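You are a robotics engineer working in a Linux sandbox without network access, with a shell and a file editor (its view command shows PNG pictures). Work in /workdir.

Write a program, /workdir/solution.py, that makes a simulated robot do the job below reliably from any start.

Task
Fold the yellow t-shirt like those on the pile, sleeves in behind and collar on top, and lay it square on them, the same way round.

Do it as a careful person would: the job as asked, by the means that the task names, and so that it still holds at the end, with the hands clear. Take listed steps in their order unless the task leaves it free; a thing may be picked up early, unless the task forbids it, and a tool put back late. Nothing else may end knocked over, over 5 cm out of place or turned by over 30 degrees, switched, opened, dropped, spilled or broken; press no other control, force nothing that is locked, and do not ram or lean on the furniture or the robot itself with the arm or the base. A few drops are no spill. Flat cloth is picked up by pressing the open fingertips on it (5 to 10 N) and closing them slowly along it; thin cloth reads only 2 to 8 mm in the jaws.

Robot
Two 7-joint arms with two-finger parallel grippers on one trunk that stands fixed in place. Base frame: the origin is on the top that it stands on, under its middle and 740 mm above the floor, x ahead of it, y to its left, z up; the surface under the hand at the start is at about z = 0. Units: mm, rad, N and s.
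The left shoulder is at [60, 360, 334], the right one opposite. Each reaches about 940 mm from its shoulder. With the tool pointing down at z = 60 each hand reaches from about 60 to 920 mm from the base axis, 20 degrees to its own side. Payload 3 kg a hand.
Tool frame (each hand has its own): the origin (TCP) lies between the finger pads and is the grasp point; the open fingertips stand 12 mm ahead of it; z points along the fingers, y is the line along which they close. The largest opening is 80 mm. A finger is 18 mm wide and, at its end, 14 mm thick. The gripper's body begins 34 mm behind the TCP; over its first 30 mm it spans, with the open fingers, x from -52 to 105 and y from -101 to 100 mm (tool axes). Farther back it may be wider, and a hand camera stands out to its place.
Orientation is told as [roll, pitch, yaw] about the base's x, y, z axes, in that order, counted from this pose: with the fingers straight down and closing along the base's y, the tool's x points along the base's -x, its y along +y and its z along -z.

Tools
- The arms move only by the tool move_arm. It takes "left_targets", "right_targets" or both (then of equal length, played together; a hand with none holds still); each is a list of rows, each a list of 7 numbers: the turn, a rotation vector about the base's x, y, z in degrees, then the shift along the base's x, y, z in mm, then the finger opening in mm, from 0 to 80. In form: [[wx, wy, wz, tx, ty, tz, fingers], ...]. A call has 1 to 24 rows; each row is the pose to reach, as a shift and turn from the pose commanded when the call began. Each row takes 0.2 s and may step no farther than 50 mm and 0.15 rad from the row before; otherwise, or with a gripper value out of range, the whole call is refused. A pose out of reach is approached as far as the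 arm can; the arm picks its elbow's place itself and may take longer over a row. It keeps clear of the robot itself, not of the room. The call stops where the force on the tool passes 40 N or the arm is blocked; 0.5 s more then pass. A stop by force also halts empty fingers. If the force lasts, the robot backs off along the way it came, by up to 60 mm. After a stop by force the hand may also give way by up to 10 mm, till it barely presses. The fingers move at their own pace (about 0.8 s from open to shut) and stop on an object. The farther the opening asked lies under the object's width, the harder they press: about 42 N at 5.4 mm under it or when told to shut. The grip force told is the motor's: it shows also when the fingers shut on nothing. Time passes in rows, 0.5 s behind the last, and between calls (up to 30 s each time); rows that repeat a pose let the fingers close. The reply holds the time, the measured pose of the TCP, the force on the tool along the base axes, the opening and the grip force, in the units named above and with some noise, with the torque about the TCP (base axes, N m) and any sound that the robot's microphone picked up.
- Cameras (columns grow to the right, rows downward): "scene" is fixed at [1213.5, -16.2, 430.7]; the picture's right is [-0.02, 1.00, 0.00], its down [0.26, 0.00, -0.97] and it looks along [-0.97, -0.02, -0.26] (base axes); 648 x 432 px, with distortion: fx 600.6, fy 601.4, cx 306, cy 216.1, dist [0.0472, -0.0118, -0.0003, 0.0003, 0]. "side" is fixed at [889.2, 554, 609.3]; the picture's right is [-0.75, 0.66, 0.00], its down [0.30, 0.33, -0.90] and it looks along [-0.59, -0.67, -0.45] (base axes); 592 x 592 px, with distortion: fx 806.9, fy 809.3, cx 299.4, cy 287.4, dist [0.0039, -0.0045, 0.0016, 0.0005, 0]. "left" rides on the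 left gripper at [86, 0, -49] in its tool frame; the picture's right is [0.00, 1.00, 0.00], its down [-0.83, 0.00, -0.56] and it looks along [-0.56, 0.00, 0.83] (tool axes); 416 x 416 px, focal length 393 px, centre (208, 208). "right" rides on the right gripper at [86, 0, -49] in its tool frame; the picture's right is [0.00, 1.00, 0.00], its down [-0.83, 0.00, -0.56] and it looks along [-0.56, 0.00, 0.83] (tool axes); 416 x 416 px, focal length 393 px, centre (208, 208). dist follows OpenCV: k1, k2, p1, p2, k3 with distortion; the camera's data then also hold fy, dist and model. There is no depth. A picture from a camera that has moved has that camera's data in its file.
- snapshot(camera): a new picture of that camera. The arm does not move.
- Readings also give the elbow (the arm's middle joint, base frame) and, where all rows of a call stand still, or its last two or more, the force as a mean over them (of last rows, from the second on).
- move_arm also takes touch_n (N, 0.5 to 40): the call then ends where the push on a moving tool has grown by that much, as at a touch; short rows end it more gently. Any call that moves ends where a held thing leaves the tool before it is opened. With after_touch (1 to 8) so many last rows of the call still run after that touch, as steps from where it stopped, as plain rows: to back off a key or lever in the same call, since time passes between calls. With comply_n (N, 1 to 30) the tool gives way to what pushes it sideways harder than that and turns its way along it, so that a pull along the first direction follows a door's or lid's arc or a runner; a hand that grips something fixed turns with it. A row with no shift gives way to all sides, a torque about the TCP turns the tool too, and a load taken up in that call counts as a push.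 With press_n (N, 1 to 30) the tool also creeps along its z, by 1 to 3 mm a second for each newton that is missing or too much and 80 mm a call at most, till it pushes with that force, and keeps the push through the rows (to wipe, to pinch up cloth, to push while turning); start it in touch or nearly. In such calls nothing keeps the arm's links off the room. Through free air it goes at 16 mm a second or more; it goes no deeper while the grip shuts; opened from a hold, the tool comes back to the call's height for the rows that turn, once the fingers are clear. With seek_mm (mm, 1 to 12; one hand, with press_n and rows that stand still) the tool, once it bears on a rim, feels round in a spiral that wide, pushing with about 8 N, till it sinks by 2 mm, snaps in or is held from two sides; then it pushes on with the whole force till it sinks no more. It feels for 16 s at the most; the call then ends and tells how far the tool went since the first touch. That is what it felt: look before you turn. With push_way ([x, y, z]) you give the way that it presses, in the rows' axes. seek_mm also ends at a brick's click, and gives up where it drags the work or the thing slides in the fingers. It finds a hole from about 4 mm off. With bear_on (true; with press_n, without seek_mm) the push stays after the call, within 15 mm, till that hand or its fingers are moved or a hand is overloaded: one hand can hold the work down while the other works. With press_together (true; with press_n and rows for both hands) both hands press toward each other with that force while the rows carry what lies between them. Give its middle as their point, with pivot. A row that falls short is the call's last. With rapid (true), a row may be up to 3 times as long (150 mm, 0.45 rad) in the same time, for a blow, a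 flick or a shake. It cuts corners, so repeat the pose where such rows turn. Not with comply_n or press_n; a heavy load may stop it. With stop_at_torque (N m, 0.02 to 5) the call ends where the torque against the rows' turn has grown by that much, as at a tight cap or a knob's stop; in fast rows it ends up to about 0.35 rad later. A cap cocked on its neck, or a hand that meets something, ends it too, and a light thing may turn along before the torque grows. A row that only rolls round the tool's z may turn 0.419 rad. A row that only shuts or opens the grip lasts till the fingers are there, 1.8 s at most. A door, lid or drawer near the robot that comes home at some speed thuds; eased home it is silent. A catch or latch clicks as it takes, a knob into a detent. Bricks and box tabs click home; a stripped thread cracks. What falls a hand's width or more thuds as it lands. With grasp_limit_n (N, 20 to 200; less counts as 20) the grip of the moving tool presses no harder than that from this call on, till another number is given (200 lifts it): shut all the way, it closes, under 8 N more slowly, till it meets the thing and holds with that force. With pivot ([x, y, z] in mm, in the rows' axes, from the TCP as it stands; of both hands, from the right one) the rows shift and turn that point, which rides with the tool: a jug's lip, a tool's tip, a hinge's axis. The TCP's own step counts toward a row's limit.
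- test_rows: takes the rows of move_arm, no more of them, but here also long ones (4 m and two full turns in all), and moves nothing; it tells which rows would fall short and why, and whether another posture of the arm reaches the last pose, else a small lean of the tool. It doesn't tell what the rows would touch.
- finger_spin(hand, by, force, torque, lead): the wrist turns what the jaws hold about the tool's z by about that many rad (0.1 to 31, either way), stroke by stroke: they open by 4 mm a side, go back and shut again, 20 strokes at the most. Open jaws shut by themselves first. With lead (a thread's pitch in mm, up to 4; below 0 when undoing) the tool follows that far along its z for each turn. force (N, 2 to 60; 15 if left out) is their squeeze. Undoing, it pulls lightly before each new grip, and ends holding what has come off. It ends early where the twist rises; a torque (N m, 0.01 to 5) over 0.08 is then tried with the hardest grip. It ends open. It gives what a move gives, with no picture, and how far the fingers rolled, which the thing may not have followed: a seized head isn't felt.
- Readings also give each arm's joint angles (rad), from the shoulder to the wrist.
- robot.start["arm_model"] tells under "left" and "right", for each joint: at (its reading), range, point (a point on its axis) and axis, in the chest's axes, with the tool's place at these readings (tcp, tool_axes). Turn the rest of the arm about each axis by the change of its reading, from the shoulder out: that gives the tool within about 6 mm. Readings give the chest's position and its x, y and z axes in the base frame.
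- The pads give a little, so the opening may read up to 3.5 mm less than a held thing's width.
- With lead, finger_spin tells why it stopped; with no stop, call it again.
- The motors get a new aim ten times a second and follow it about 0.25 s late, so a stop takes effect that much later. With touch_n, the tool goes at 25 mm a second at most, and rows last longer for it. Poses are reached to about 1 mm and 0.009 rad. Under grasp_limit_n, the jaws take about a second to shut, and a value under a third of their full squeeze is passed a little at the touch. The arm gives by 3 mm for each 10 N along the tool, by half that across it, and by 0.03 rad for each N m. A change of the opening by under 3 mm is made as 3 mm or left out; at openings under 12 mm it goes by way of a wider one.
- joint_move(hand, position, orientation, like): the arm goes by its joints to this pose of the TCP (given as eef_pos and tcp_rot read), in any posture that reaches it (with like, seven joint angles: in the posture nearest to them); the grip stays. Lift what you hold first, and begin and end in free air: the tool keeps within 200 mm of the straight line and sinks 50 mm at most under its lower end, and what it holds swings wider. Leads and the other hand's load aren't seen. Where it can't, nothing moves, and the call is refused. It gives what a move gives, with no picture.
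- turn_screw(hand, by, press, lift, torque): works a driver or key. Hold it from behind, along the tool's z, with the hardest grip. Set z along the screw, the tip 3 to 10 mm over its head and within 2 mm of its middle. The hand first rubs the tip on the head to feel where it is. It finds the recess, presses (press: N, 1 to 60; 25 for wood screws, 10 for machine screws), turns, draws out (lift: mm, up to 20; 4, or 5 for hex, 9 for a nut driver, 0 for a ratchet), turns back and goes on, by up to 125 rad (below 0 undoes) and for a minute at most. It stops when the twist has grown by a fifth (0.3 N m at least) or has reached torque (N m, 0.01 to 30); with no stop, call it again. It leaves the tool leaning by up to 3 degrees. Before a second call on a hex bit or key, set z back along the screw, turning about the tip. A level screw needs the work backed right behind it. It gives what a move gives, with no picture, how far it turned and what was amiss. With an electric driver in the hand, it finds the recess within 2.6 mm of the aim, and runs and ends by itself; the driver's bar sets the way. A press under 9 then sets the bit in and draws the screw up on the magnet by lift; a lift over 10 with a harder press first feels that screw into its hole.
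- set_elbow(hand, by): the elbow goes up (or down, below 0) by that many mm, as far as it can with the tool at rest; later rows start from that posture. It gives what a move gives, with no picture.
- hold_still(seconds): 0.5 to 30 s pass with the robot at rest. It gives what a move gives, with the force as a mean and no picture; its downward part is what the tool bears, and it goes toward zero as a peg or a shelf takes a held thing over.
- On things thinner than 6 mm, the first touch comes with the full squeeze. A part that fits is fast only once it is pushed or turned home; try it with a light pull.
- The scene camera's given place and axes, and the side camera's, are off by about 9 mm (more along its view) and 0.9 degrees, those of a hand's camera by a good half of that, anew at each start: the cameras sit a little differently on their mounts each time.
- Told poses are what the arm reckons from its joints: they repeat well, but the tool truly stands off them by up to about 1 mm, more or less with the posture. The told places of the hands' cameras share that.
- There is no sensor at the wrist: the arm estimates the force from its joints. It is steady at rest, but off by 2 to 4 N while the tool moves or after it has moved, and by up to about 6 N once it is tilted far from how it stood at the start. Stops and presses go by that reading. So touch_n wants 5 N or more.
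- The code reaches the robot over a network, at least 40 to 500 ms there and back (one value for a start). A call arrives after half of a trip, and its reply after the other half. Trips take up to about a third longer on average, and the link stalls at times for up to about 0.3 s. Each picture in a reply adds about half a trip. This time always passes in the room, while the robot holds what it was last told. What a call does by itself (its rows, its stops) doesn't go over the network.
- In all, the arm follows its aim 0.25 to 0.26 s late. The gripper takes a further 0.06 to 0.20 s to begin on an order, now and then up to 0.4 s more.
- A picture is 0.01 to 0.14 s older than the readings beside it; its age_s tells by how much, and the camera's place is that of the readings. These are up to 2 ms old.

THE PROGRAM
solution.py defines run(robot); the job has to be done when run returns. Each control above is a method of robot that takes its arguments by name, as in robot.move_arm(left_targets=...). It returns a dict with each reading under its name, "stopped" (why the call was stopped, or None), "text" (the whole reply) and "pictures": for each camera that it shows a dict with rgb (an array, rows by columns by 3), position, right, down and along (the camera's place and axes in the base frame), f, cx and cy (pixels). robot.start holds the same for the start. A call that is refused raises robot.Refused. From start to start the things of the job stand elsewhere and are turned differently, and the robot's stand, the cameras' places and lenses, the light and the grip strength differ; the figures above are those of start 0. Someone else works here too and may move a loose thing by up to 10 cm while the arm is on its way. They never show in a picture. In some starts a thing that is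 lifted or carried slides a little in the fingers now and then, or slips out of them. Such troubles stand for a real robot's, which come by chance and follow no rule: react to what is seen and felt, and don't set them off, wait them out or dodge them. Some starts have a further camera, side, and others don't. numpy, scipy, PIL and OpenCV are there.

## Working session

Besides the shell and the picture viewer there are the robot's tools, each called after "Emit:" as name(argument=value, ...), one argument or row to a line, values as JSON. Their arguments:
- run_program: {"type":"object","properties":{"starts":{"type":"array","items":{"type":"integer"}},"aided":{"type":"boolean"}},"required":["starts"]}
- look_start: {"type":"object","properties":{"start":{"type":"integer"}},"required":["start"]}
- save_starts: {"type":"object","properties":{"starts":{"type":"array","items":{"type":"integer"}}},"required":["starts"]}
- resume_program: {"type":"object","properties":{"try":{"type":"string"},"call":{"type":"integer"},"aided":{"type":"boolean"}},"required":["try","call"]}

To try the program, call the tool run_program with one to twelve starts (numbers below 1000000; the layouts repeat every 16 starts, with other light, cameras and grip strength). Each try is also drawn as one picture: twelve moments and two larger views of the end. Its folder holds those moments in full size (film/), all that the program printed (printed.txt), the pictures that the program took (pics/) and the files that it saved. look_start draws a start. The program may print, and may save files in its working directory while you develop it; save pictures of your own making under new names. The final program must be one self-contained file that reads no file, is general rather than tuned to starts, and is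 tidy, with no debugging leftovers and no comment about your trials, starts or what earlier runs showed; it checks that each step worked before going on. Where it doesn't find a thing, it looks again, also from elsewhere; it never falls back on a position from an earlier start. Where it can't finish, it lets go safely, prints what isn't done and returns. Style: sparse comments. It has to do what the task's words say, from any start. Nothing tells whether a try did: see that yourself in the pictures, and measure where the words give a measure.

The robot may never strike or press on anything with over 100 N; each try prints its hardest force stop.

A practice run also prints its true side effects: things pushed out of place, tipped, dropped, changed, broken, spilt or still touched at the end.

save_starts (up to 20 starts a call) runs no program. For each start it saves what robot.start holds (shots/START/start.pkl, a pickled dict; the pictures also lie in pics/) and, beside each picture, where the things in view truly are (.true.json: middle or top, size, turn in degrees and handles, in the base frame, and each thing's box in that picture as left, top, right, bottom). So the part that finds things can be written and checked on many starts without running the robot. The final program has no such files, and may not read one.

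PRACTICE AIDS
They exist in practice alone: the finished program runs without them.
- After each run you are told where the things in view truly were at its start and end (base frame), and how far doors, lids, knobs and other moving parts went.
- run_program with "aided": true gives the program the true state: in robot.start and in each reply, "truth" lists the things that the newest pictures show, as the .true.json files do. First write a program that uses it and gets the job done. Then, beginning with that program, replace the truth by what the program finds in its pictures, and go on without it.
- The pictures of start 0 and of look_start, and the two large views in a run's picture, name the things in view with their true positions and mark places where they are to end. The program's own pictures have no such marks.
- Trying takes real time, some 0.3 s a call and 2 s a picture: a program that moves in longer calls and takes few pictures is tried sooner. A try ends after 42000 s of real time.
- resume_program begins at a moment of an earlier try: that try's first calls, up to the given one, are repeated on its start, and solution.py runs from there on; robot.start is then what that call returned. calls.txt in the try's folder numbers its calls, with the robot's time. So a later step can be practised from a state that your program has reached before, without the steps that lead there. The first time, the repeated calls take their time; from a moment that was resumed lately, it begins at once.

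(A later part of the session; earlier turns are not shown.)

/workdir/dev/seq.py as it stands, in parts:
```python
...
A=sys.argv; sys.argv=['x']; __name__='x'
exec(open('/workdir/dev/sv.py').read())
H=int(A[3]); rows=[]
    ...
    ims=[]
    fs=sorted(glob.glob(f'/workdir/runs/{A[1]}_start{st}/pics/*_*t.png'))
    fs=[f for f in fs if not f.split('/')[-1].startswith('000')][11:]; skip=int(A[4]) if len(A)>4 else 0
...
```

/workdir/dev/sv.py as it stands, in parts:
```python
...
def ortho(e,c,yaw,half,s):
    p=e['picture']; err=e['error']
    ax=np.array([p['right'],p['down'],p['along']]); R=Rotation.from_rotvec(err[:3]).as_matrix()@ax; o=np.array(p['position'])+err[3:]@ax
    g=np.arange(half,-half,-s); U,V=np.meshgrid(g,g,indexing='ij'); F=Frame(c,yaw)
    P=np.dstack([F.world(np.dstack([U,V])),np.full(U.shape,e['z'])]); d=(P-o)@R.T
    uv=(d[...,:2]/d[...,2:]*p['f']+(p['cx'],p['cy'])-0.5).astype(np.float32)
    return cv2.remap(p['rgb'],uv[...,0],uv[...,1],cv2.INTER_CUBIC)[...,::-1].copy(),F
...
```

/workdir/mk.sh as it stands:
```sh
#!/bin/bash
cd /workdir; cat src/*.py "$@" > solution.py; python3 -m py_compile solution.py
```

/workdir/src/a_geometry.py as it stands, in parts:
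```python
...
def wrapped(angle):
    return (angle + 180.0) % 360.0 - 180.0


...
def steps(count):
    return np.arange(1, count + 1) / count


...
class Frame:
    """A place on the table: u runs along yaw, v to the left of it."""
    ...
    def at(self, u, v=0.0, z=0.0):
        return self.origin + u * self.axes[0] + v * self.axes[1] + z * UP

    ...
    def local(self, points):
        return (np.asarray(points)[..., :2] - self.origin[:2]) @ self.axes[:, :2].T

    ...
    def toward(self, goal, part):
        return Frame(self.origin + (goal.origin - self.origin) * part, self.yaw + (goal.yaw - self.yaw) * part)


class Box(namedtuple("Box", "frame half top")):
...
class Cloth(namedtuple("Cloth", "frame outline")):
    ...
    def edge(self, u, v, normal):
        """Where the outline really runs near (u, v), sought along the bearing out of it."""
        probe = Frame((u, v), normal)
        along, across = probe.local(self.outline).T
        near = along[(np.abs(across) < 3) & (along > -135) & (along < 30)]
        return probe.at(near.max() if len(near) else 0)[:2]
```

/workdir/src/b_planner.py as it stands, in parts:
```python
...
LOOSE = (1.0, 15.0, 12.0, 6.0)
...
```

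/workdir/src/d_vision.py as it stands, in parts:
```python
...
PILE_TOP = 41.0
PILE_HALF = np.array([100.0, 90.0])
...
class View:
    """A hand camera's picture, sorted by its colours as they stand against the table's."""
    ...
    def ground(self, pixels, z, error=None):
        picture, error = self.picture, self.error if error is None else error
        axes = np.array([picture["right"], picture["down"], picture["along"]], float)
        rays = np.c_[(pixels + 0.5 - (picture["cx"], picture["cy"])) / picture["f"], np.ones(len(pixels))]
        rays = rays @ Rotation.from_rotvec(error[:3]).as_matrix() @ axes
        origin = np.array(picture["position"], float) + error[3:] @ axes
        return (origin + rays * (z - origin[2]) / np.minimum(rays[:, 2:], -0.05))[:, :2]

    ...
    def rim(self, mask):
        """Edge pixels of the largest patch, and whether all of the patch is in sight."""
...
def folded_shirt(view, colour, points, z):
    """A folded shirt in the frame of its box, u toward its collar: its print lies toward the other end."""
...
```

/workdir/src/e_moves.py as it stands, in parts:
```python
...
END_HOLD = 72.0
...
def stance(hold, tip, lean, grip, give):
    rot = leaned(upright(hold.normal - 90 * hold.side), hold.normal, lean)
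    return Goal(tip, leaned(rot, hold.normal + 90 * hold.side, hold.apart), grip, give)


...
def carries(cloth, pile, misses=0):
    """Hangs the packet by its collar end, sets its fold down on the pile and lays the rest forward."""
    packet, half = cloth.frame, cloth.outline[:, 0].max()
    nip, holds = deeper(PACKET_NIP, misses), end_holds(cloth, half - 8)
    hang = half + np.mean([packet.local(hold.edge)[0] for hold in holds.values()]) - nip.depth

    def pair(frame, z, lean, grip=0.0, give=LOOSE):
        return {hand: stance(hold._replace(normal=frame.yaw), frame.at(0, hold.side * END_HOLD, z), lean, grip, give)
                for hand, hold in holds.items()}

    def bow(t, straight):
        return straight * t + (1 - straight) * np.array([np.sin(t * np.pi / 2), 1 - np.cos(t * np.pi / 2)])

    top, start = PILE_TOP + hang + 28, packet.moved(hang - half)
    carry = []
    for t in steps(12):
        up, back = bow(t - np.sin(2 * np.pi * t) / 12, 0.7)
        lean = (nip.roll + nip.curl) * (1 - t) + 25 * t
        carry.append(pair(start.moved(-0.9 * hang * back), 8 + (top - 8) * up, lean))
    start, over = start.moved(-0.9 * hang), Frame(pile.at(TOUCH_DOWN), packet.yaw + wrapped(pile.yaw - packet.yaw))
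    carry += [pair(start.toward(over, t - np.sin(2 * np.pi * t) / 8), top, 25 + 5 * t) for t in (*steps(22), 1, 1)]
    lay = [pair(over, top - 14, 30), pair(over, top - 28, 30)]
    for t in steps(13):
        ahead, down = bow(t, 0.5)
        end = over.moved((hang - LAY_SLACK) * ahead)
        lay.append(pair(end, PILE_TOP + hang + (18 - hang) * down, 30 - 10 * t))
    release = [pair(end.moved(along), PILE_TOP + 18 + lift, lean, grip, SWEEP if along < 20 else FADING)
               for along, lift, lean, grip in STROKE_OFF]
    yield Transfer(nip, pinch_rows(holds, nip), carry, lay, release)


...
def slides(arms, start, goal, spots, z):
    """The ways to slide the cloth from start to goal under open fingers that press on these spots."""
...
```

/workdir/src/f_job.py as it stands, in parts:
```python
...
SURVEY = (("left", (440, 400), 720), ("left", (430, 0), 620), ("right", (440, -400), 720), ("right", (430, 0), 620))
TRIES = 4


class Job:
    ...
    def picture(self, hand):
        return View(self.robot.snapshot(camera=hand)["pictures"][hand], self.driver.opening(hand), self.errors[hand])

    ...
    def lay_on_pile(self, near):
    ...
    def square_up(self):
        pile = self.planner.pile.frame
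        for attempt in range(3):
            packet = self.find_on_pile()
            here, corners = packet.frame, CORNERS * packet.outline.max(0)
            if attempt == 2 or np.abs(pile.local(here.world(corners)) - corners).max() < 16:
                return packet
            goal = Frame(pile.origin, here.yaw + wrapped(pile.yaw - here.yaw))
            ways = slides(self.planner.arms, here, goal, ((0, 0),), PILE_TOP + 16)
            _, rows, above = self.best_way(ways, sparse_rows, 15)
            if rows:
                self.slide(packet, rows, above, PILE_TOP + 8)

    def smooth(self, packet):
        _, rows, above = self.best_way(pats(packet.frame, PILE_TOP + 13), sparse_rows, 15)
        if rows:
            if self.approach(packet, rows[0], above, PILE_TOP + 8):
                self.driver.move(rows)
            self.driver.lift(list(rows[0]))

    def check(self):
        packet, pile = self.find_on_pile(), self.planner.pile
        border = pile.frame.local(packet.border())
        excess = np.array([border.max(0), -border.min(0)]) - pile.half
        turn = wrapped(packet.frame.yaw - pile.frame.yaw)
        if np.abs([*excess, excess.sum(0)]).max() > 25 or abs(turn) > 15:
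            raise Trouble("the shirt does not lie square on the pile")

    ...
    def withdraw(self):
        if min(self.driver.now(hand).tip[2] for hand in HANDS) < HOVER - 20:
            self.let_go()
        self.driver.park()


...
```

View /workdir/view/b.png

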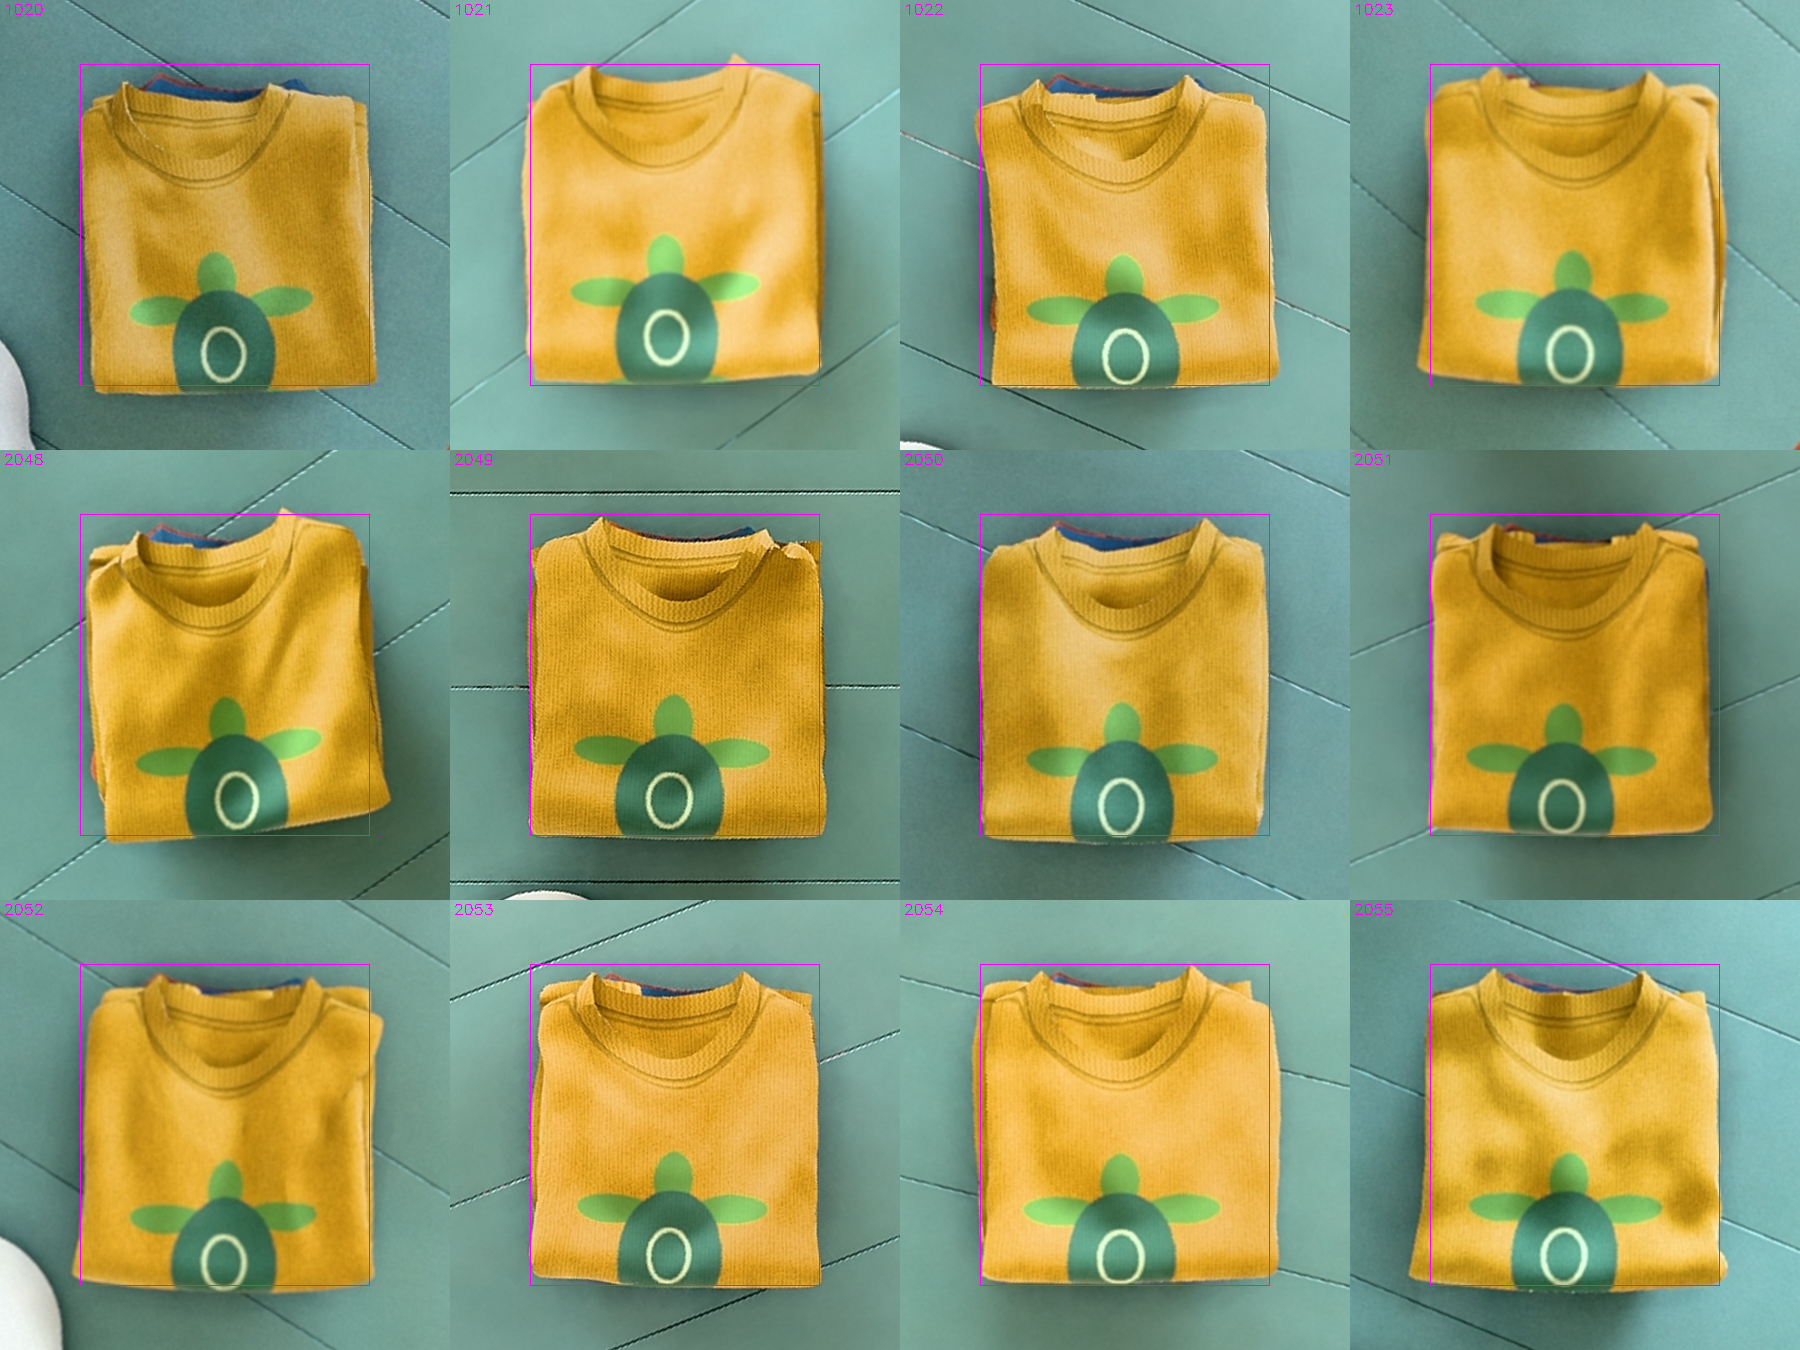

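View /workdir/view/a.png

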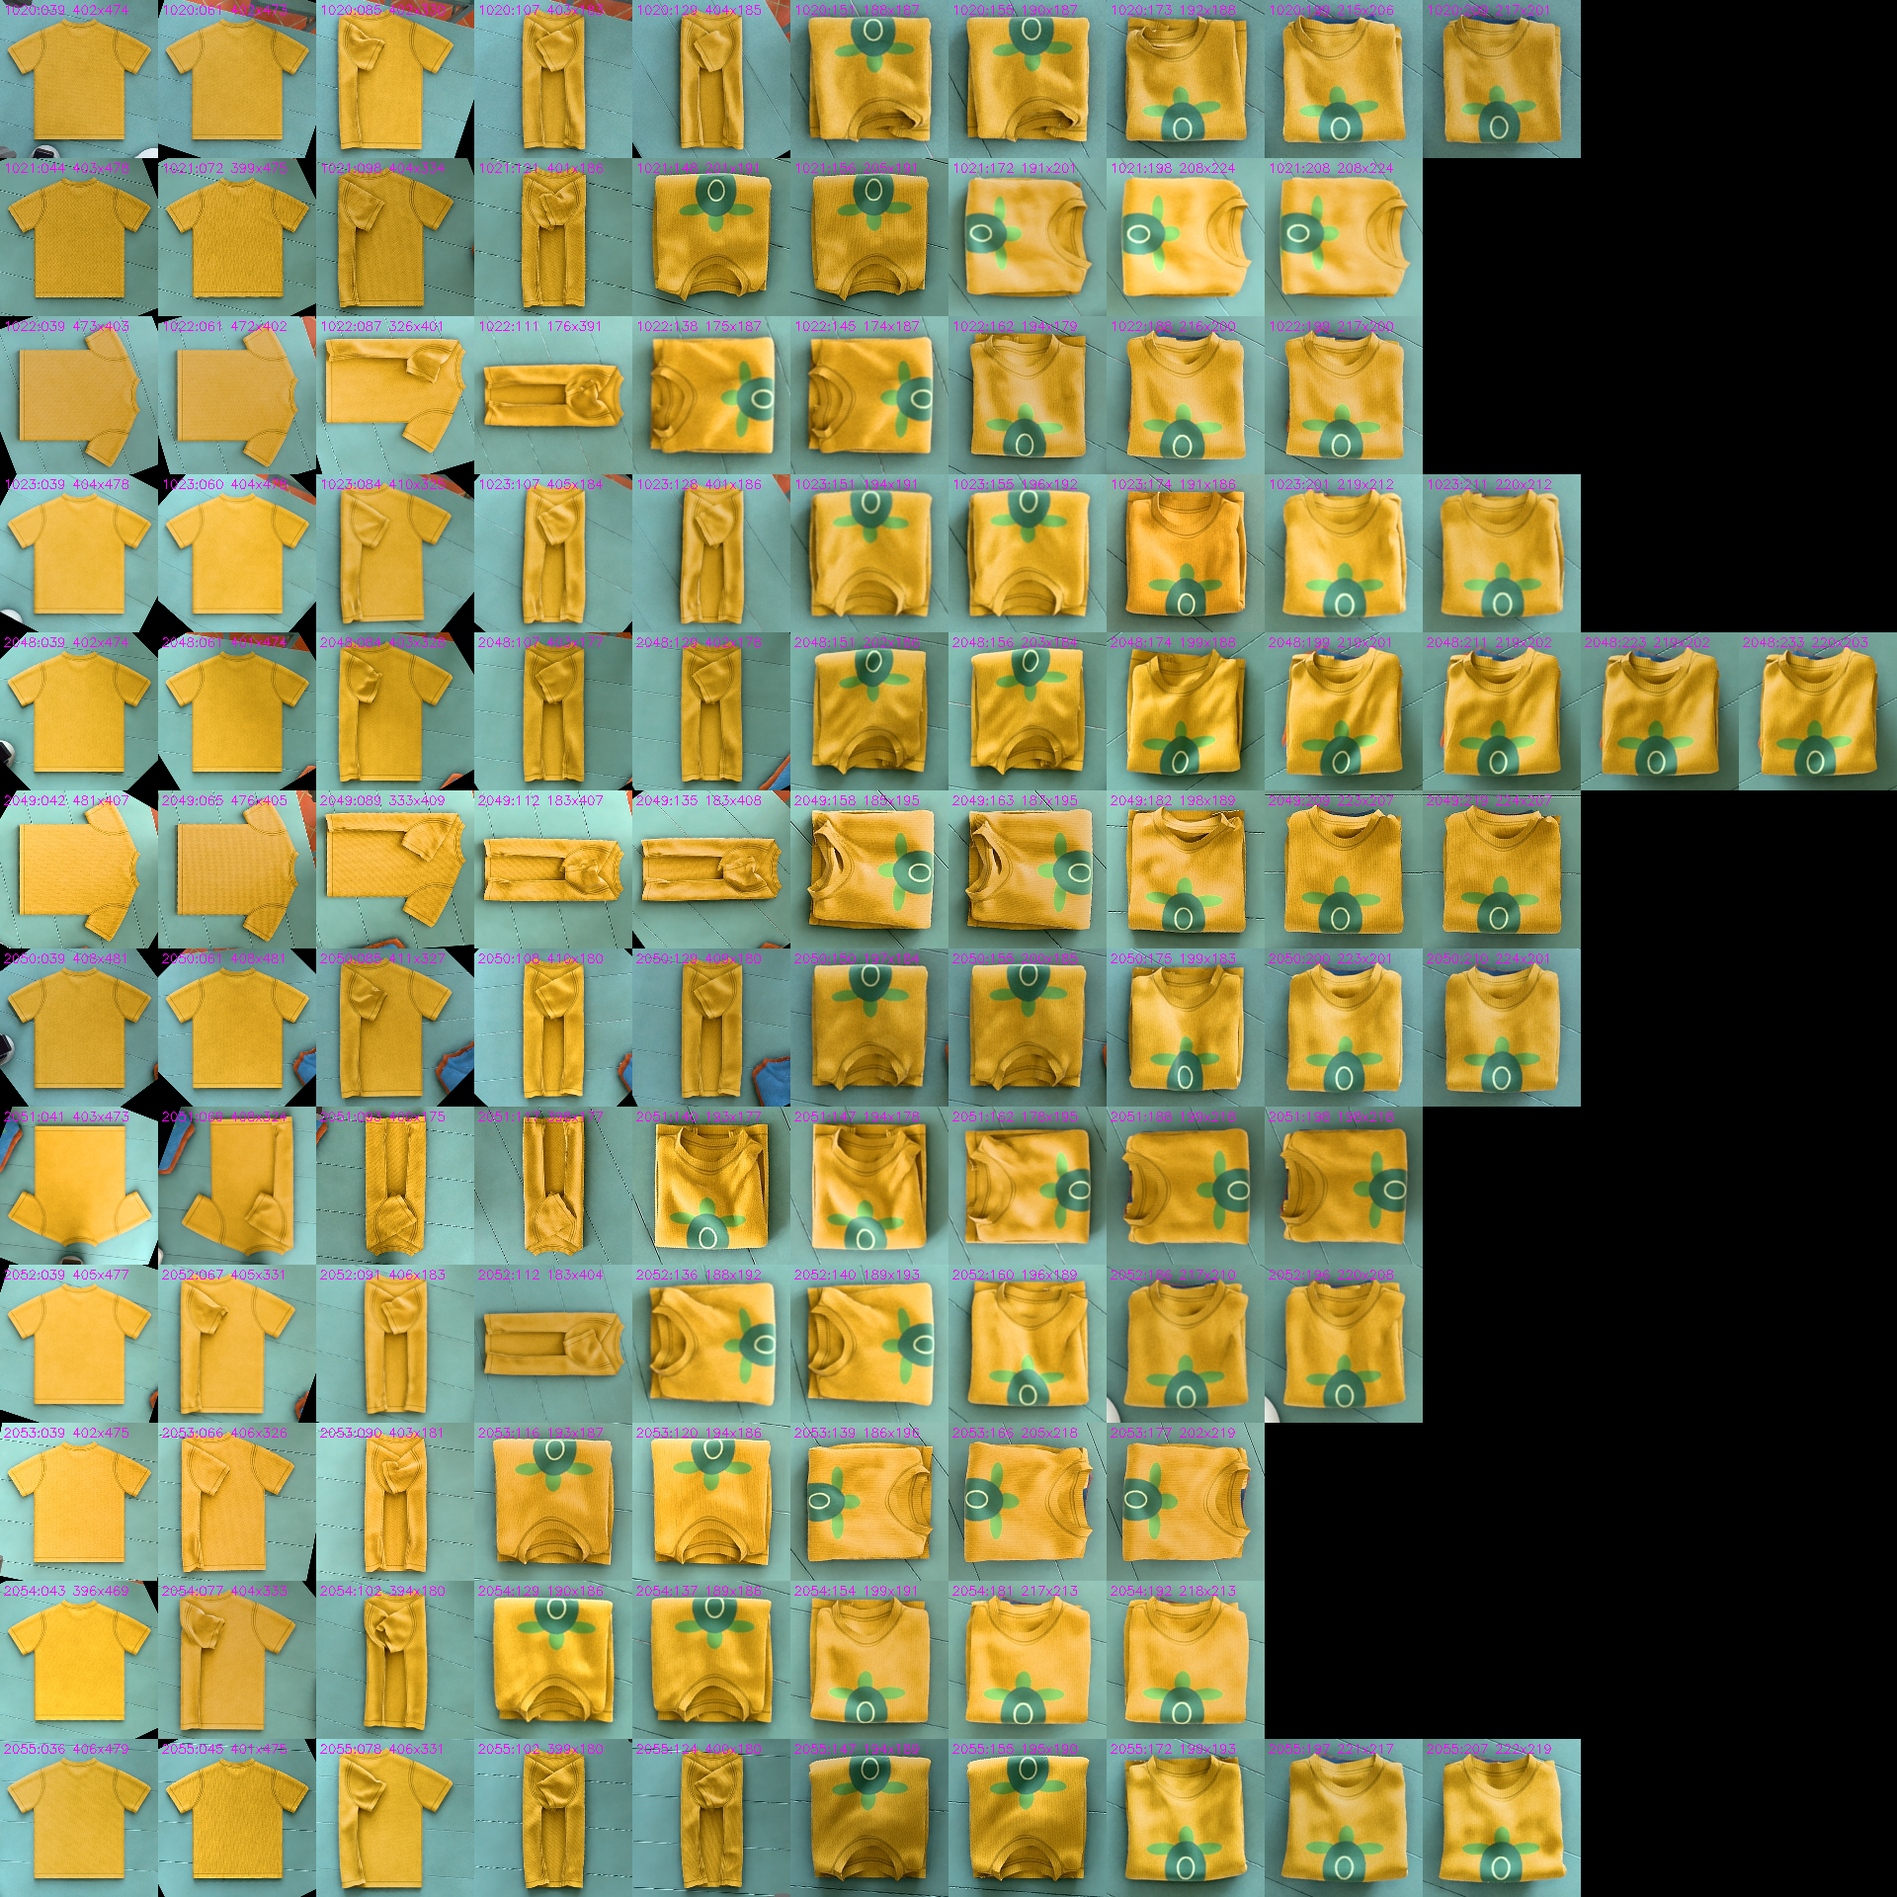

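```bash
cd /workdir && python3 - <<'EOF'
import sys, json, glob
sys.argv=['x']; __name__='x'
exec(open('/workdir/dev/sv.py').read())
def load(f):
    p=json.load(open(f[:-4]+'.json')); p['rgb']=cv2.imread(f)[...,::-1].copy(); return p
ims=[]
for st,F,ns in ((2048,Frame((476,-429),10),(174,199,211,223,233)),(2055,Frame((340,-435),22),(147,155,172,197,207))):
    row=[]
    for n in ns:
        f=glob.glob(f'/workdir/runs/027_start{st}/pics/{n}_*.png')[0]
        v=View(load(f),80,np.zeros(6)); z=49 if v.picture['position'][2]>440 and n>190 else 10
        pts=v.ground(v.rim(v.yellow)[0],z); c=folded_shirt(v,'yellow',pts,z)
        print(st,n,np.round(F.local(c.frame.origin),1),round(wrapped(c.frame.yaw-F.yaw),1),np.round(2*c.outline.max(0)))
        G=F if z>20 else c.frame
        im,_=ortho(dict(picture=v.picture,error=np.zeros(6),z=z),G.origin,G.yaw,140,280/380); im=cv2.resize(im,(380,380)); k=380/280
        cv2.rectangle(im,(int(190-90*k),int(190-100*k)),(int(190+90*k),int(190+100*k)),(255,0,255),1)
        cv2.putText(im,f'{st}:{n}',(3,14),0,.5,(255,0,255),1); row.append(im)
    ims.append(np.hstack(row))
cv2.imwrite('/workdir/view/a.png',np.vstack(ims))
EOF
cat dev/inject.py; grep -h "PACKET\|square_up" runs/022_start90[023]/log.txt | cut -c1-150
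```

```text
2048 174 [ 35.8 282.7] -0.2 [197. 185.]
2048 199 [-1.9 -7.9] 7.8 [198. 182.]
2048 211 [-0.5 -7.7] 7.7 [198. 182.]
2048 223 [ 1.  -5.9] 6.8 [198. 182.]
2048 233 [ 0.1 -6.3] 6.6 [198. 183.]
2055 147 [137.7 435. ] 161.9 [192. 187.]
2055 155 [138.7 434.6] 161.8 [192. 188.]
2055 172 [120.5 273.2] 0.5 [196. 190.]
2055 197 [0.5 2.4] 0.5 [200. 196.]
2055 207 [ 1.8 -2.2] -1.5 [200. 198.]


# ---- fault injection ----
_done = set()
def once(key):
    if key in _done: return False
    _done.add(key); log("INJECT", key); return True
SLIPS = {926: ("fold_sides", 4, "cuff"), 918: ("fold_sides", 7, "cuff")}
_carry = Job.carry
def carry(self, way):
    w = _where().split("/")[0]
    if STARTNO in SLIPS and SLIPS[STARTNO][0] == w and once(w):
        _, k, hand = SLIPS[STARTNO]
        if hand in ("cuff", "hem"):
            order = sorted(HANDS, key=lambda h: max(r[h].tip[2] for r in way.carry)); hand = order[hand == "cuff"]
        rows = [dict(r) for r in way.carry[:k + 1]]
        rows += [{**rows[-1], hand: rows[-1][hand]._replace(grip=g)} for g in (30., 30., 30., 30., 0., 0., 0., 0.)]
        move = self.driver.move
        def slipping(r, press=None):
            return move(rows, press) and False if r is way.carry else move(r, press)
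        self.driver.move = slipping
        try: return _carry(self, way)
        finally: del self.driver.move
    return _carry(self, way)
Job.carry = carry

PACKET [306. -31.] 164.2 [188. 182.] rel pile [243. 336.] 132.0
PACKET [ 343. -139.] 34.9 [190. 185.] rel pile [218. 223.] 2.3
#152 move_arm 1  square_up t=313.7 (1s) 
FOUND 13 yellow square_up call 153
PACKET [ 286. -421.] 32.0 [193. 189.] rel pile [18. 17.] -0.6
#156 move_arm 1  square_up/slide/approach t=321.9 (1s) 
#157 move_arm 4  square_up/slide/approach t=323.5 (1s) 
#159 move_arm 2  square_up/slide t=325.1 (10s) 
#160 move_arm 3 7 square_up/slide/settle t=326.5 (36s) 
#161 move_arm 3 7 square_up/slide/settle t=327.9 (37s) 
#162 move_arm 3 7 square_up/slide/settle t=329.2 (36s) 
#163 move_arm 3 7 square_up/slide t=330.6 (40s) 
#164 move_arm 6  square_up/slide/lift t=332.6 (33s) 
FOUND 14 yellow square_up call 167
PACKET [ 284. -432.] 31.6 [190. 189.] rel pile [11.  8.] -1.0
PACKET [317.  -5.] -163.8 [187. 175.] rel pile [ 23. 392.] -177.8
PACKET [ 394. -146.] 10.5 [189. 177.] rel pile [ 64. 236.] -3.7
#144 move_arm 1  square_up t=301.5 (1s) 
FOUND 12 yellow square_up call 145
PACKET [ 380. -404.] 29.5 [192. 182.] rel pile [-12. -10.] 15.3
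#147 move_arm 4  square_up/slide/approach t=305.8 (1s) 
#149 move_arm 2  square_up/slide t=307.3 (8s) 
#150 move_arm 3 7 square_up/slide/settle t=308.7 (29s) 
#151 move_arm 3 7 square_up/slide/settle t=310.0 (30s) 
#152 move_arm 3 7 square_up/slide/settle t=311.3 (37s) 
#153 move_arm 4 7 square_up/slide t=312.9 (63s) 
#154 move_arm 6  square_up/slide/lift t=314.9 (47s) 
FOUND 13 yellow square_up call 156
PACKET [ 384. -395.] 23.5 [190. 179.] rel pile [-6. -3.] 9.3
#158 move_arm 4  square_up/slide/approach t=321.2 (1s) 
#160 move_arm 2  square_up/slide t=322.7 (12s) 
#161 move_arm 3 7 square_up/slide/settle t=324.1 (43s) 
#162 move_arm 3 7 square_up/slide/settle t=325.4 (46s) 
#163 move_arm 3 7 square_up/slide/settle t=326.8 (40s) 
#164 move_arm 3 7 square_up/slide t=328.1 (41s) 
#165 move_arm 6  square_up/slide/lift t=330.1 (32s) 
FOUND 14 yellow square_up call 167
PACKET [ 387. -393.] 19.6 [191. 179.] rel pile [-3. -1.] 5.4
PACKET [303.  18.] -175.7 [186. 181.] rel pile [144. 434.] 161.1
PACKET [ 341. -140.] 26.8 [189. 181.] rel pile [ 85. 230.] 4.0
PACKET [ 348. -139.] 27.8 [169. 184.] rel pile [121. 272.] 4.9
#225 move_arm 1  square_up t=437.4 (1s) 
FOUND 18 yellow square_up call 226
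PACKET [ 329. -441.] 23.7 [187. 184.] rel pile [-14.   1.] 0.8
```

View /workdir/view/a.png

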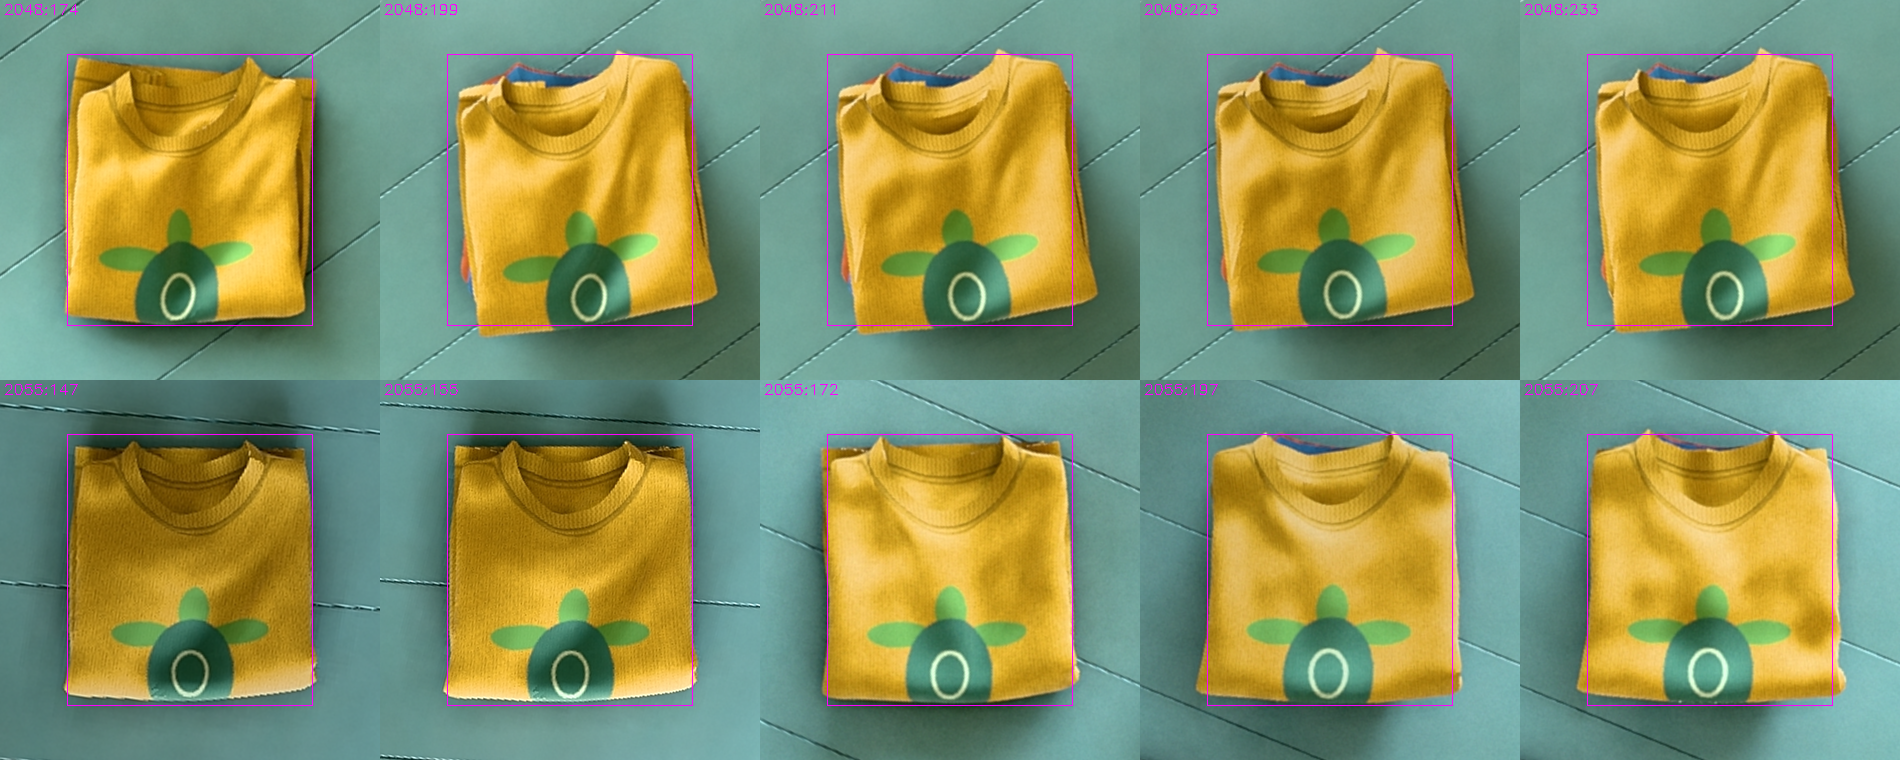

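```bash
cd /workdir && cat > dev/slant.py <<'EOF'
import sys, json, glob
A=sys.argv; sys.argv=['x']; __name__='x'
exec(open('/workdir/dev/sv.py').read())
def load(f):
    p=json.load(open(f[:-4]+'.json')); p['rgb']=cv2.imread(f)[...,::-1].copy(); return p
D=[]
for run in A[1:]:
  for d in sorted(glob.glob(f'/workdir/runs/{run}_start*')):
    fs=sorted(glob.glob(d+'/pics/*_*t.png'))[20:]; pre=pile=None
    for f in fs:
        p=load(f)
        if p['along'][2]>-0.985 or not 400<p['position'][2]<480: continue
        v=View(p,80,np.zeros(6)); h=p['position'][2]
        try:
            if 436<h<451:
                pix,whole=v.rim(v.blue)
                if whole: pile=folded_shirt(v,'blue',v.ground(pix,33),33).frame
                continue
            z=10 if h<436 else 49
            pix,whole=v.rim(v.yellow)
            if not whole: continue
            c=folded_shirt(v,'yellow',v.ground(pix,z),z)
        except Trouble: continue
        if z==10: pre=c
        else:
            half=pre.outline[:,0].max(); e=[pre.edge(half-8,s*END_HOLD,0)[0] for s in (1,-1)]; b=[pre.edge(-half+8,s*END_HOLD,180)[0] for s in (1,-1)]
            D.append((e[0]-e[1],b[0]-b[1],wrapped(c.frame.yaw-pile.yaw))); print(d[-9:],np.round(D[-1],1),np.round(pile.local(c.frame.origin))); break
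D=np.array(D); print(np.corrcoef(D.T).round(2), np.polyfit(D[:,0],D[:,2],1), D[:,2].std())
EOF
python3 dev/slant.py 025 027 024 022
```

```text
start1008 [4.9 4.6 1.2] [-3. -4.]
start1009 [-0.4  0.1  0.3] [-5. -1.]
start1010 [-4.1 -3.4 -1.1] [-0. -1.]
start1011 [-0.8  1.  -1.2] [-1.  5.]
start1012 [ 0.2 -4.3  0. ] [1. 1.]
start1013 [ 5.7  0.2 -1.5] [1. 1.]
start1014 [ 2.1 -0.3  1.6] [-1. -2.]
start1015 [3.7 1.1 2. ] [-1. -1.]
start1016 [-1.5  2.  -1.4] [-4.  0.]
start1017 [-1.9 -2.3 -0.3] [-2.  2.]
start1018 [  0.3 -10.1  -0.4] [ 4. -3.]
start1019 [ 6.3 -2.7  1.6] [1. 0.]
start1020 [ 3.8 -1.1  0.6] [-7. -3.]
start1021 [-2.4  2.3  0.6] [3. 1.]
start1022 [4.1 3.3 2.8] [-6. -2.]
start1023 [-0.7 -1.5 -1.8] [-3.  2.]
start2048 [13.2 -0.5  7.2] [-2. -5.]
start2049 [-0.   4.5  0.5] [-3. -1.]
start2050 [ 1.1  1.6 -0.4] [-4.  2.]
start2051 [-0.3 -0.1 -0.5] [-1.  2.]
start2052 [ 0.7  1.5 -1.7] [-5. -1.]
start2053 [5.2 2.1 0.5] [-4.  0.]
start2054 [2.3 3.3 2.1] [-1. -1.]
start2055 [-4.3 -4.7  0.3] [-6.  7.]
_start321 [3.6 0.9 1.6] [-5.  2.]
_start324 [ 3.3 -0.2  0.3] [-6.  1.]
_start325 [ 1.7 -1.7  1.2] [-6.  1.]
_start328 [ 0.4 -1.   0.3] [-2. -0.]
_start329 [-1.5  5.2  0.9] [0. 2.]
_start330 [ 0.9  3.4 -1.9] [ 2. -4.]
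_start331 [6.9 2.3 2.9] [ 1. -1.]
_start332 [ 0.5 -4.6 -0.2] [-5.  2.]
_start335 [ 3.2 -1.4  0.2] [-4.  2.]
_start918 [ 0.6 -5.   1.8] [-10.  -2.]
_start919 [-0.3 -1.2  0.9] [-6.  1.]
_start193 [-0.3 -0.4  3.8] [ 1. -3.]
_start194 [-2.2  1.1 -3.6] [-7.  2.]
_start195 [-0.5 -5.7  3.2] [-1. -0.]
_start202 [1.  0.7 0.1] [-3.  1.]
_start203 [-2.1  0.3 -0.1] [-4.  1.]
_start205 [0.2 1.8 0.6] [ 1. -4.]
_start207 [11.7 -2.4  3.5] [-5. -3.]
_start208 [3.1 1.4 3.6] [ 2. -1.]
_start900 [-4.8 -3.2 -0.6] [18. 17.]
_start902 [ 3.4  3.4 15.3] [-13. -10.]
_start903 [-1.  -0.6  0.7] [-13.   1.]
[[1.   0.16 0.46]
 [0.16 1.   0.14]
 [0.46 0.14 1.  ]] [0.36019022 0.47860006] 2.811900998457455
```

```bash
cd /workdir && cp -r src src_027 && python3 - <<'EOF'
def sub(f,a,b):
    s=open(f).read(); assert s.count(a)==1,(f,a); open(f,'w').write(s.replace(a,b))
f='src/e_moves.py'
sub(f,'''    hang = half + np.mean([packet.local(hold.edge)[0] for hold in holds.values()]) - nip.depth

    def pair(frame, z, lean, grip=0.0, give=LOOSE):
        return {hand: stance(hold._replace(normal=frame.yaw), frame.at(0, hold.side * END_HOLD, z), lean, grip, give)
                for hand, hold in holds.items()}
''','''    hangs = np.array([half + packet.local(hold.edge)[0] - nip.depth for hold in holds.values()])
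    hang = hangs.mean()

    def pair(frame, z, raised, lean, grip=0.0, give=LOOSE):
        tips = [frame.at(extra * (1 - raised), hold.side * END_HOLD, z + extra * raised)
                for hold, extra in zip(holds.values(), hangs - hang)]
        return {hand: stance(holds[hand]._replace(normal=frame.yaw), tip, lean, grip, give)
                for hand, tip in zip(holds, tips)}
''')
sub(f,'8 + (top - 8) * up, lean))','8 + (top - 8) * up, up, lean))')
sub(f,'top, 25 + 5 * t) for t in (*steps(22), 1, 1)]','top, 1, 25 + 5 * t) for t in (*steps(22), 1, 1)]')
sub(f,'[pair(over, top - 14, 30), pair(over, top - 28, 30)]','[pair(over, top - 14, 1, 30), pair(over, top - 28, 1, 30)]')
sub(f,'(18 - hang) * down, 30 - 10 * t))','(18 - hang) * down, 1 - down, 30 - 10 * t))')
sub(f,'PILE_TOP + 18 + lift, lean, grip,','PILE_TOP + 18 + lift, 0, lean, grip,')
f='src/f_job.py'
sub(f,'''            goal = Frame(pile.origin, here.yaw + wrapped(pile.yaw - here.yaw))
            ways = slides(self.planner.arms, here, goal, ((0, 0),), PILE_TOP + 16)
''','''            goal = Frame(pile.origin, here.yaw + wrapped(pile.yaw - here.yaw))
            ways = slides(self.planner.arms, here, here.toward(goal, OVERSHOOT), ((0, 0),), PILE_TOP + 16)
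''')
sub(f,'TRIES = 4\n','TRIES = 4\nOVERSHOOT = 2.0  # on the pile the cloth gives, and follows a sliding hand only in part\n')
EOF
awk 'length>120' src/*.py; sed -n 125,200p runs/027_start2048/calls.txt | tr '\n' ';'; ls dev
```

```text
125 257.2 s snapshot;126 260.1 s joint_move;127 260.2 s snapshot;128 261.7 s joint_move;129 261.7 s snapshot;130 265.0 s joint_move;131 268.1 s joint_move;132 269.4 s move_arm;133 270.8 s move_arm;134 270.9 s snapshot;135 271.9 s move_arm;136 273.1 s move_arm;137 274.2 s move_arm;138 275.4 s move_arm;139 280.8 s move_arm;140 282.6 s move_arm;141 285.8 s joint_move;142 288.4 s joint_move;143 288.5 s snapshot;144 290.3 s joint_move;145 290.4 s snapshot;146 294.1 s joint_move;147 295.7 s joint_move;148 298.3 s move_arm;149 299.4 s move_arm;150 300.8 s move_arm;151 300.9 s snapshot;152 301.0 s snapshot;153 302.1 s move_arm;154 303.2 s move_arm;155 304.4 s move_arm;156 305.6 s move_arm;157 309.2 s move_arm;158 314.9 s move_arm;159 317.8 s move_arm;160 317.9 s snapshot;161 318.0 s snapshot;162 323.6 s move_arm;163 325.5 s move_arm;164 329.5 s move_arm;165 330.9 s joint_move;166 333.6 s joint_move;167 334.8 s move_arm;168 334.9 s snapshot;169 337.1 s joint_move;170 338.5 s move_arm;171 338.6 s snapshot;172 339.8 s move_arm;173 341.0 s move_arm;174 342.2 s move_arm;175 343.3 s move_arm;176 344.5 s move_arm;177 346.3 s move_arm;178 348.3 s joint_move;179 348.4 s snapshot;180 350.6 s joint_move;181 352.0 s move_arm;182 352.0 s snapshot;183 353.1 s move_arm;184 354.2 s move_arm;185 355.4 s move_arm;186 356.6 s move_arm;187 357.7 s move_arm;188 359.5 s move_arm;189 361.5 s joint_move;190 361.6 s snapshot;191 364.1 s joint_move;192 365.4 s move_arm;193 365.5 s snapshot;194 371.1 s move_arm;195 376.4 s move_arm;196 379.2 s move_arm;197 381.1 s move_arm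;198 383.1 s joint_move;199 383.1 s snapshot;200 385.4 s joint_move;a15.py
arm.py
body.py
col.py
cond.py
e1.py
e2.py
e3.py
e4.py
e5.py
e6.py
e7.py
e8.py
e_press.py
e_probe.py
e_survey.py
edge.py
fin.py
flat.py
geo.py
hook.py
inject.py
jam.py
kin.py
lib0.py
meas.py
obl.py
off.py
ops.py
p1.py
p2.py
p3.py
p4.py
p5.py
p6.py
probe.py
probe2.py
probe3.py
s1.py
seg.py
seg2.py
seq.py
slant.py
stage.py
strips.py
sv.py
svp.py
t1.py
t2.py
t3.py
t4.py
t5.py
t6.py
t7.py
t8.py
thr.py
thr2.py
v1.py
v2.py
```

```bash
cd /workdir && cat > dev/r1.py <<'EOF'


def _run(robot):
    job = Job(robot)
    job.planner.pile = Box(Frame((476, -429), 10), PILE_HALF, PILE_TOP)
    if robot.start["time"] < 300:
        job.lay_on_pile(np.array([462., -144.]))
    job.smooth(job.square_up())
    job.check()
    job.withdraw()
EOF
./mk.sh dev/hook.py dev/r1.py
```

```text
(no output)
```

Emit:
resume_program(
  try="027_start2048",
  call=164,
  aided=true,
)

```text
start 2048: the program ran to its end; ended at 372 s after 25 calls; force stops 0; side effects: none; picture: runs/028_start2048/film.png
truly, at the start (base frame, mm): yellow t-shirt middle [302.0, -37.0, 2.0], its own corners (two of the hem, then the upper outer ends) [[298.0, -291.0, 2.0], [58.0, -109.0, 2.0], [180.0, 183.0, 3.0], [546.0, -95.0, 3.0]], the middle of its top edge [411.0, 107.0, 2.0], 100% lying open; folded t-shirt middle [476.0, -429.0, 30.0], turned -80.0 degrees; folded t-shirt middle [474.0, -425.0, 10.0], turned -82.0 degrees
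truly, at the end (base frame, mm): yellow t-shirt middle [467.0, -422.0, 52.0], its own corners (two of the hem, then the upper outer ends) [[556.0, -382.0, 51.0], [566.0, -454.0, 47.0], [483.0, -393.0, 60.0], [453.0, -374.0, 49.0]], the middle of its top edge [554.0, -408.0, 46.0], 28% lying open; folded t-shirt middle [476.0, -429.0, 30.0], turned -80.0 degrees; folded t-shirt middle [474.0, -425.0, 10.0], turned -82.0 degrees
```

Emit:
resume_program(
  try="027_start2048",
  call=141,
  aided=true,
)

```text
start 2048: the program ran to its end; ended at 291 s after 4 calls; force stops 0; side effects: none; picture: runs/029_start2048/film.png
truly, at the start (base frame, mm): yellow t-shirt middle [302.0, -37.0, 2.0], its own corners (two of the hem, then the upper outer ends) [[298.0, -291.0, 2.0], [58.0, -109.0, 2.0], [180.0, 183.0, 3.0], [546.0, -95.0, 3.0]], the middle of its top edge [411.0, 107.0, 2.0], 100% lying open; folded t-shirt middle [476.0, -429.0, 30.0], turned -80.0 degrees; folded t-shirt middle [474.0, -425.0, 10.0], turned -82.0 degrees
truly, at the end (base frame, mm): yellow t-shirt middle [449.0, -140.0, 13.0], its own corners (two of the hem, then the upper outer ends) [[538.0, -102.0, 11.0], [543.0, -169.0, 9.0], [459.0, -112.0, 28.0], [439.0, -94.0, 9.0]], the middle of its top edge [535.0, -129.0, 6.0], 29% lying open; folded t-shirt middle [476.0, -429.0, 30.0], turned -80.0 degrees
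EXC AttributeError("'NoneType' object has no attribute 'distance'")
```

```bash
cd /workdir && grep "PACKET\|HEIGHT" runs/028_start2048/log.txt; tail -8 runs/029_start2048/log.txt; sed -i 's/    if robot.start\["time"\] < 300:/    job.planner.table = Box(Frame((300, 0), 0), np.array([2000., 2000.]), 0)\n&/' dev/r1.py && ./mk.sh dev/hook.py dev/r1.py
```

```text
PACKET [ 476. -438.] 17.9 [198. 181.] rel pile [-2. -8.] 7.9
HEIGHT [(37.0, 0.27)]
PACKET [ 478. -427.] 8.7 [197. 184.] rel pile [2. 2.] -1.3
HEIGHT [(35.0, 0.28)]
PACKET [ 478. -427.] 8.9 [198. 183.] rel pile [3. 2.] -1.1
HEIGHT [(32.0, 0.28)]
  File "solution.py", line 905, in station
    least = min(self.room(cloth, here), 0) - 2
                ~~~~~~~~~^^^^^^^^^^^^^
  File "solution.py", line 899, in room
    return np.min([-self.planner.table.distance(points) - 20, self.planner.pile.distance(points) - 20,
                    ^^^^^^^^^^^^^^^^^^^^^^^^^^^
AttributeError: 'NoneType' object has no attribute 'distance'
```

Emit:
resume_program(
  try="027_start2048",
  call=141,
  aided=true,
)

```text
start 2048: the program ran to its end; ended at 361 s after 37 calls; force stops 0; side effects: none; picture: runs/030_start2048/film.png
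truly, at the start (base frame, mm): yellow t-shirt middle [302.0, -37.0, 2.0], its own corners (two of the hem, then the upper outer ends) [[298.0, -291.0, 2.0], [58.0, -109.0, 2.0], [180.0, 183.0, 3.0], [546.0, -95.0, 3.0]], the middle of its top edge [411.0, 107.0, 2.0], 100% lying open; folded t-shirt middle [476.0, -429.0, 30.0], turned -80.0 degrees; folded t-shirt middle [474.0, -425.0, 10.0], turned -82.0 degrees
truly, at the end (base frame, mm): yellow t-shirt middle [463.0, -430.0, 52.0], its own corners (two of the hem, then the upper outer ends) [[554.0, -383.0, 53.0], [563.0, -454.0, 55.0], [478.0, -402.0, 62.0], [448.0, -385.0, 49.0]], the middle of its top edge [549.0, -410.0, 47.0], 28% lying open; folded t-shirt middle [476.0, -429.0, 30.0], turned -80.0 degrees; folded t-shirt middle [474.0, -425.0, 10.0], turned -82.0 degrees
```

```bash
cd /workdir && grep "PACKET\|HEIGHT\|STOP\|FAIL" runs/030_start2048/log.txt; python3 - <<'EOF'
import sys; sys.argv=['x']; __name__='x'
exec(open('/workdir/dev/sv.py').read())
ims=[]
for r in ('028','030'):
    S=[e for e in pickle.load(open(f'/workdir/runs/{r}_start2048/seen.pkl','rb')) if 'square' in e['where'] or 'check' in e['where']]
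    for e in (S[0],S[-1]):
        im,F=ortho(e,e['pile'][0],e['pile'][1],140,280/450); im=cv2.resize(im,(450,450)); k=450/280
        cv2.rectangle(im,(int(225-90*k),int(225-100*k)),(int(225+90*k),int(225+100*k)),(255,0,255),1)
        cv2.putText(im,r+' '+e['where'],(3,14),0,.5,(255,0,255),1); ims.append(im)
cv2.imwrite('/workdir/view/a.png',np.hstack(ims))
EOF
```

```text
PACKET [ 461. -145.] 9.3 [197. 184.] rel pile [ 38. 284.] -1.4
PACKET [ 476. -434.] 12.6 [200. 181.] rel pile [-2. -2.] 1.9
HEIGHT [(37.0, 0.28)]
PACKET [ 475. -434.] 12.5 [201. 180.] rel pile [-2. -2.] 1.8
HEIGHT [(33.0, 0.28)]
```

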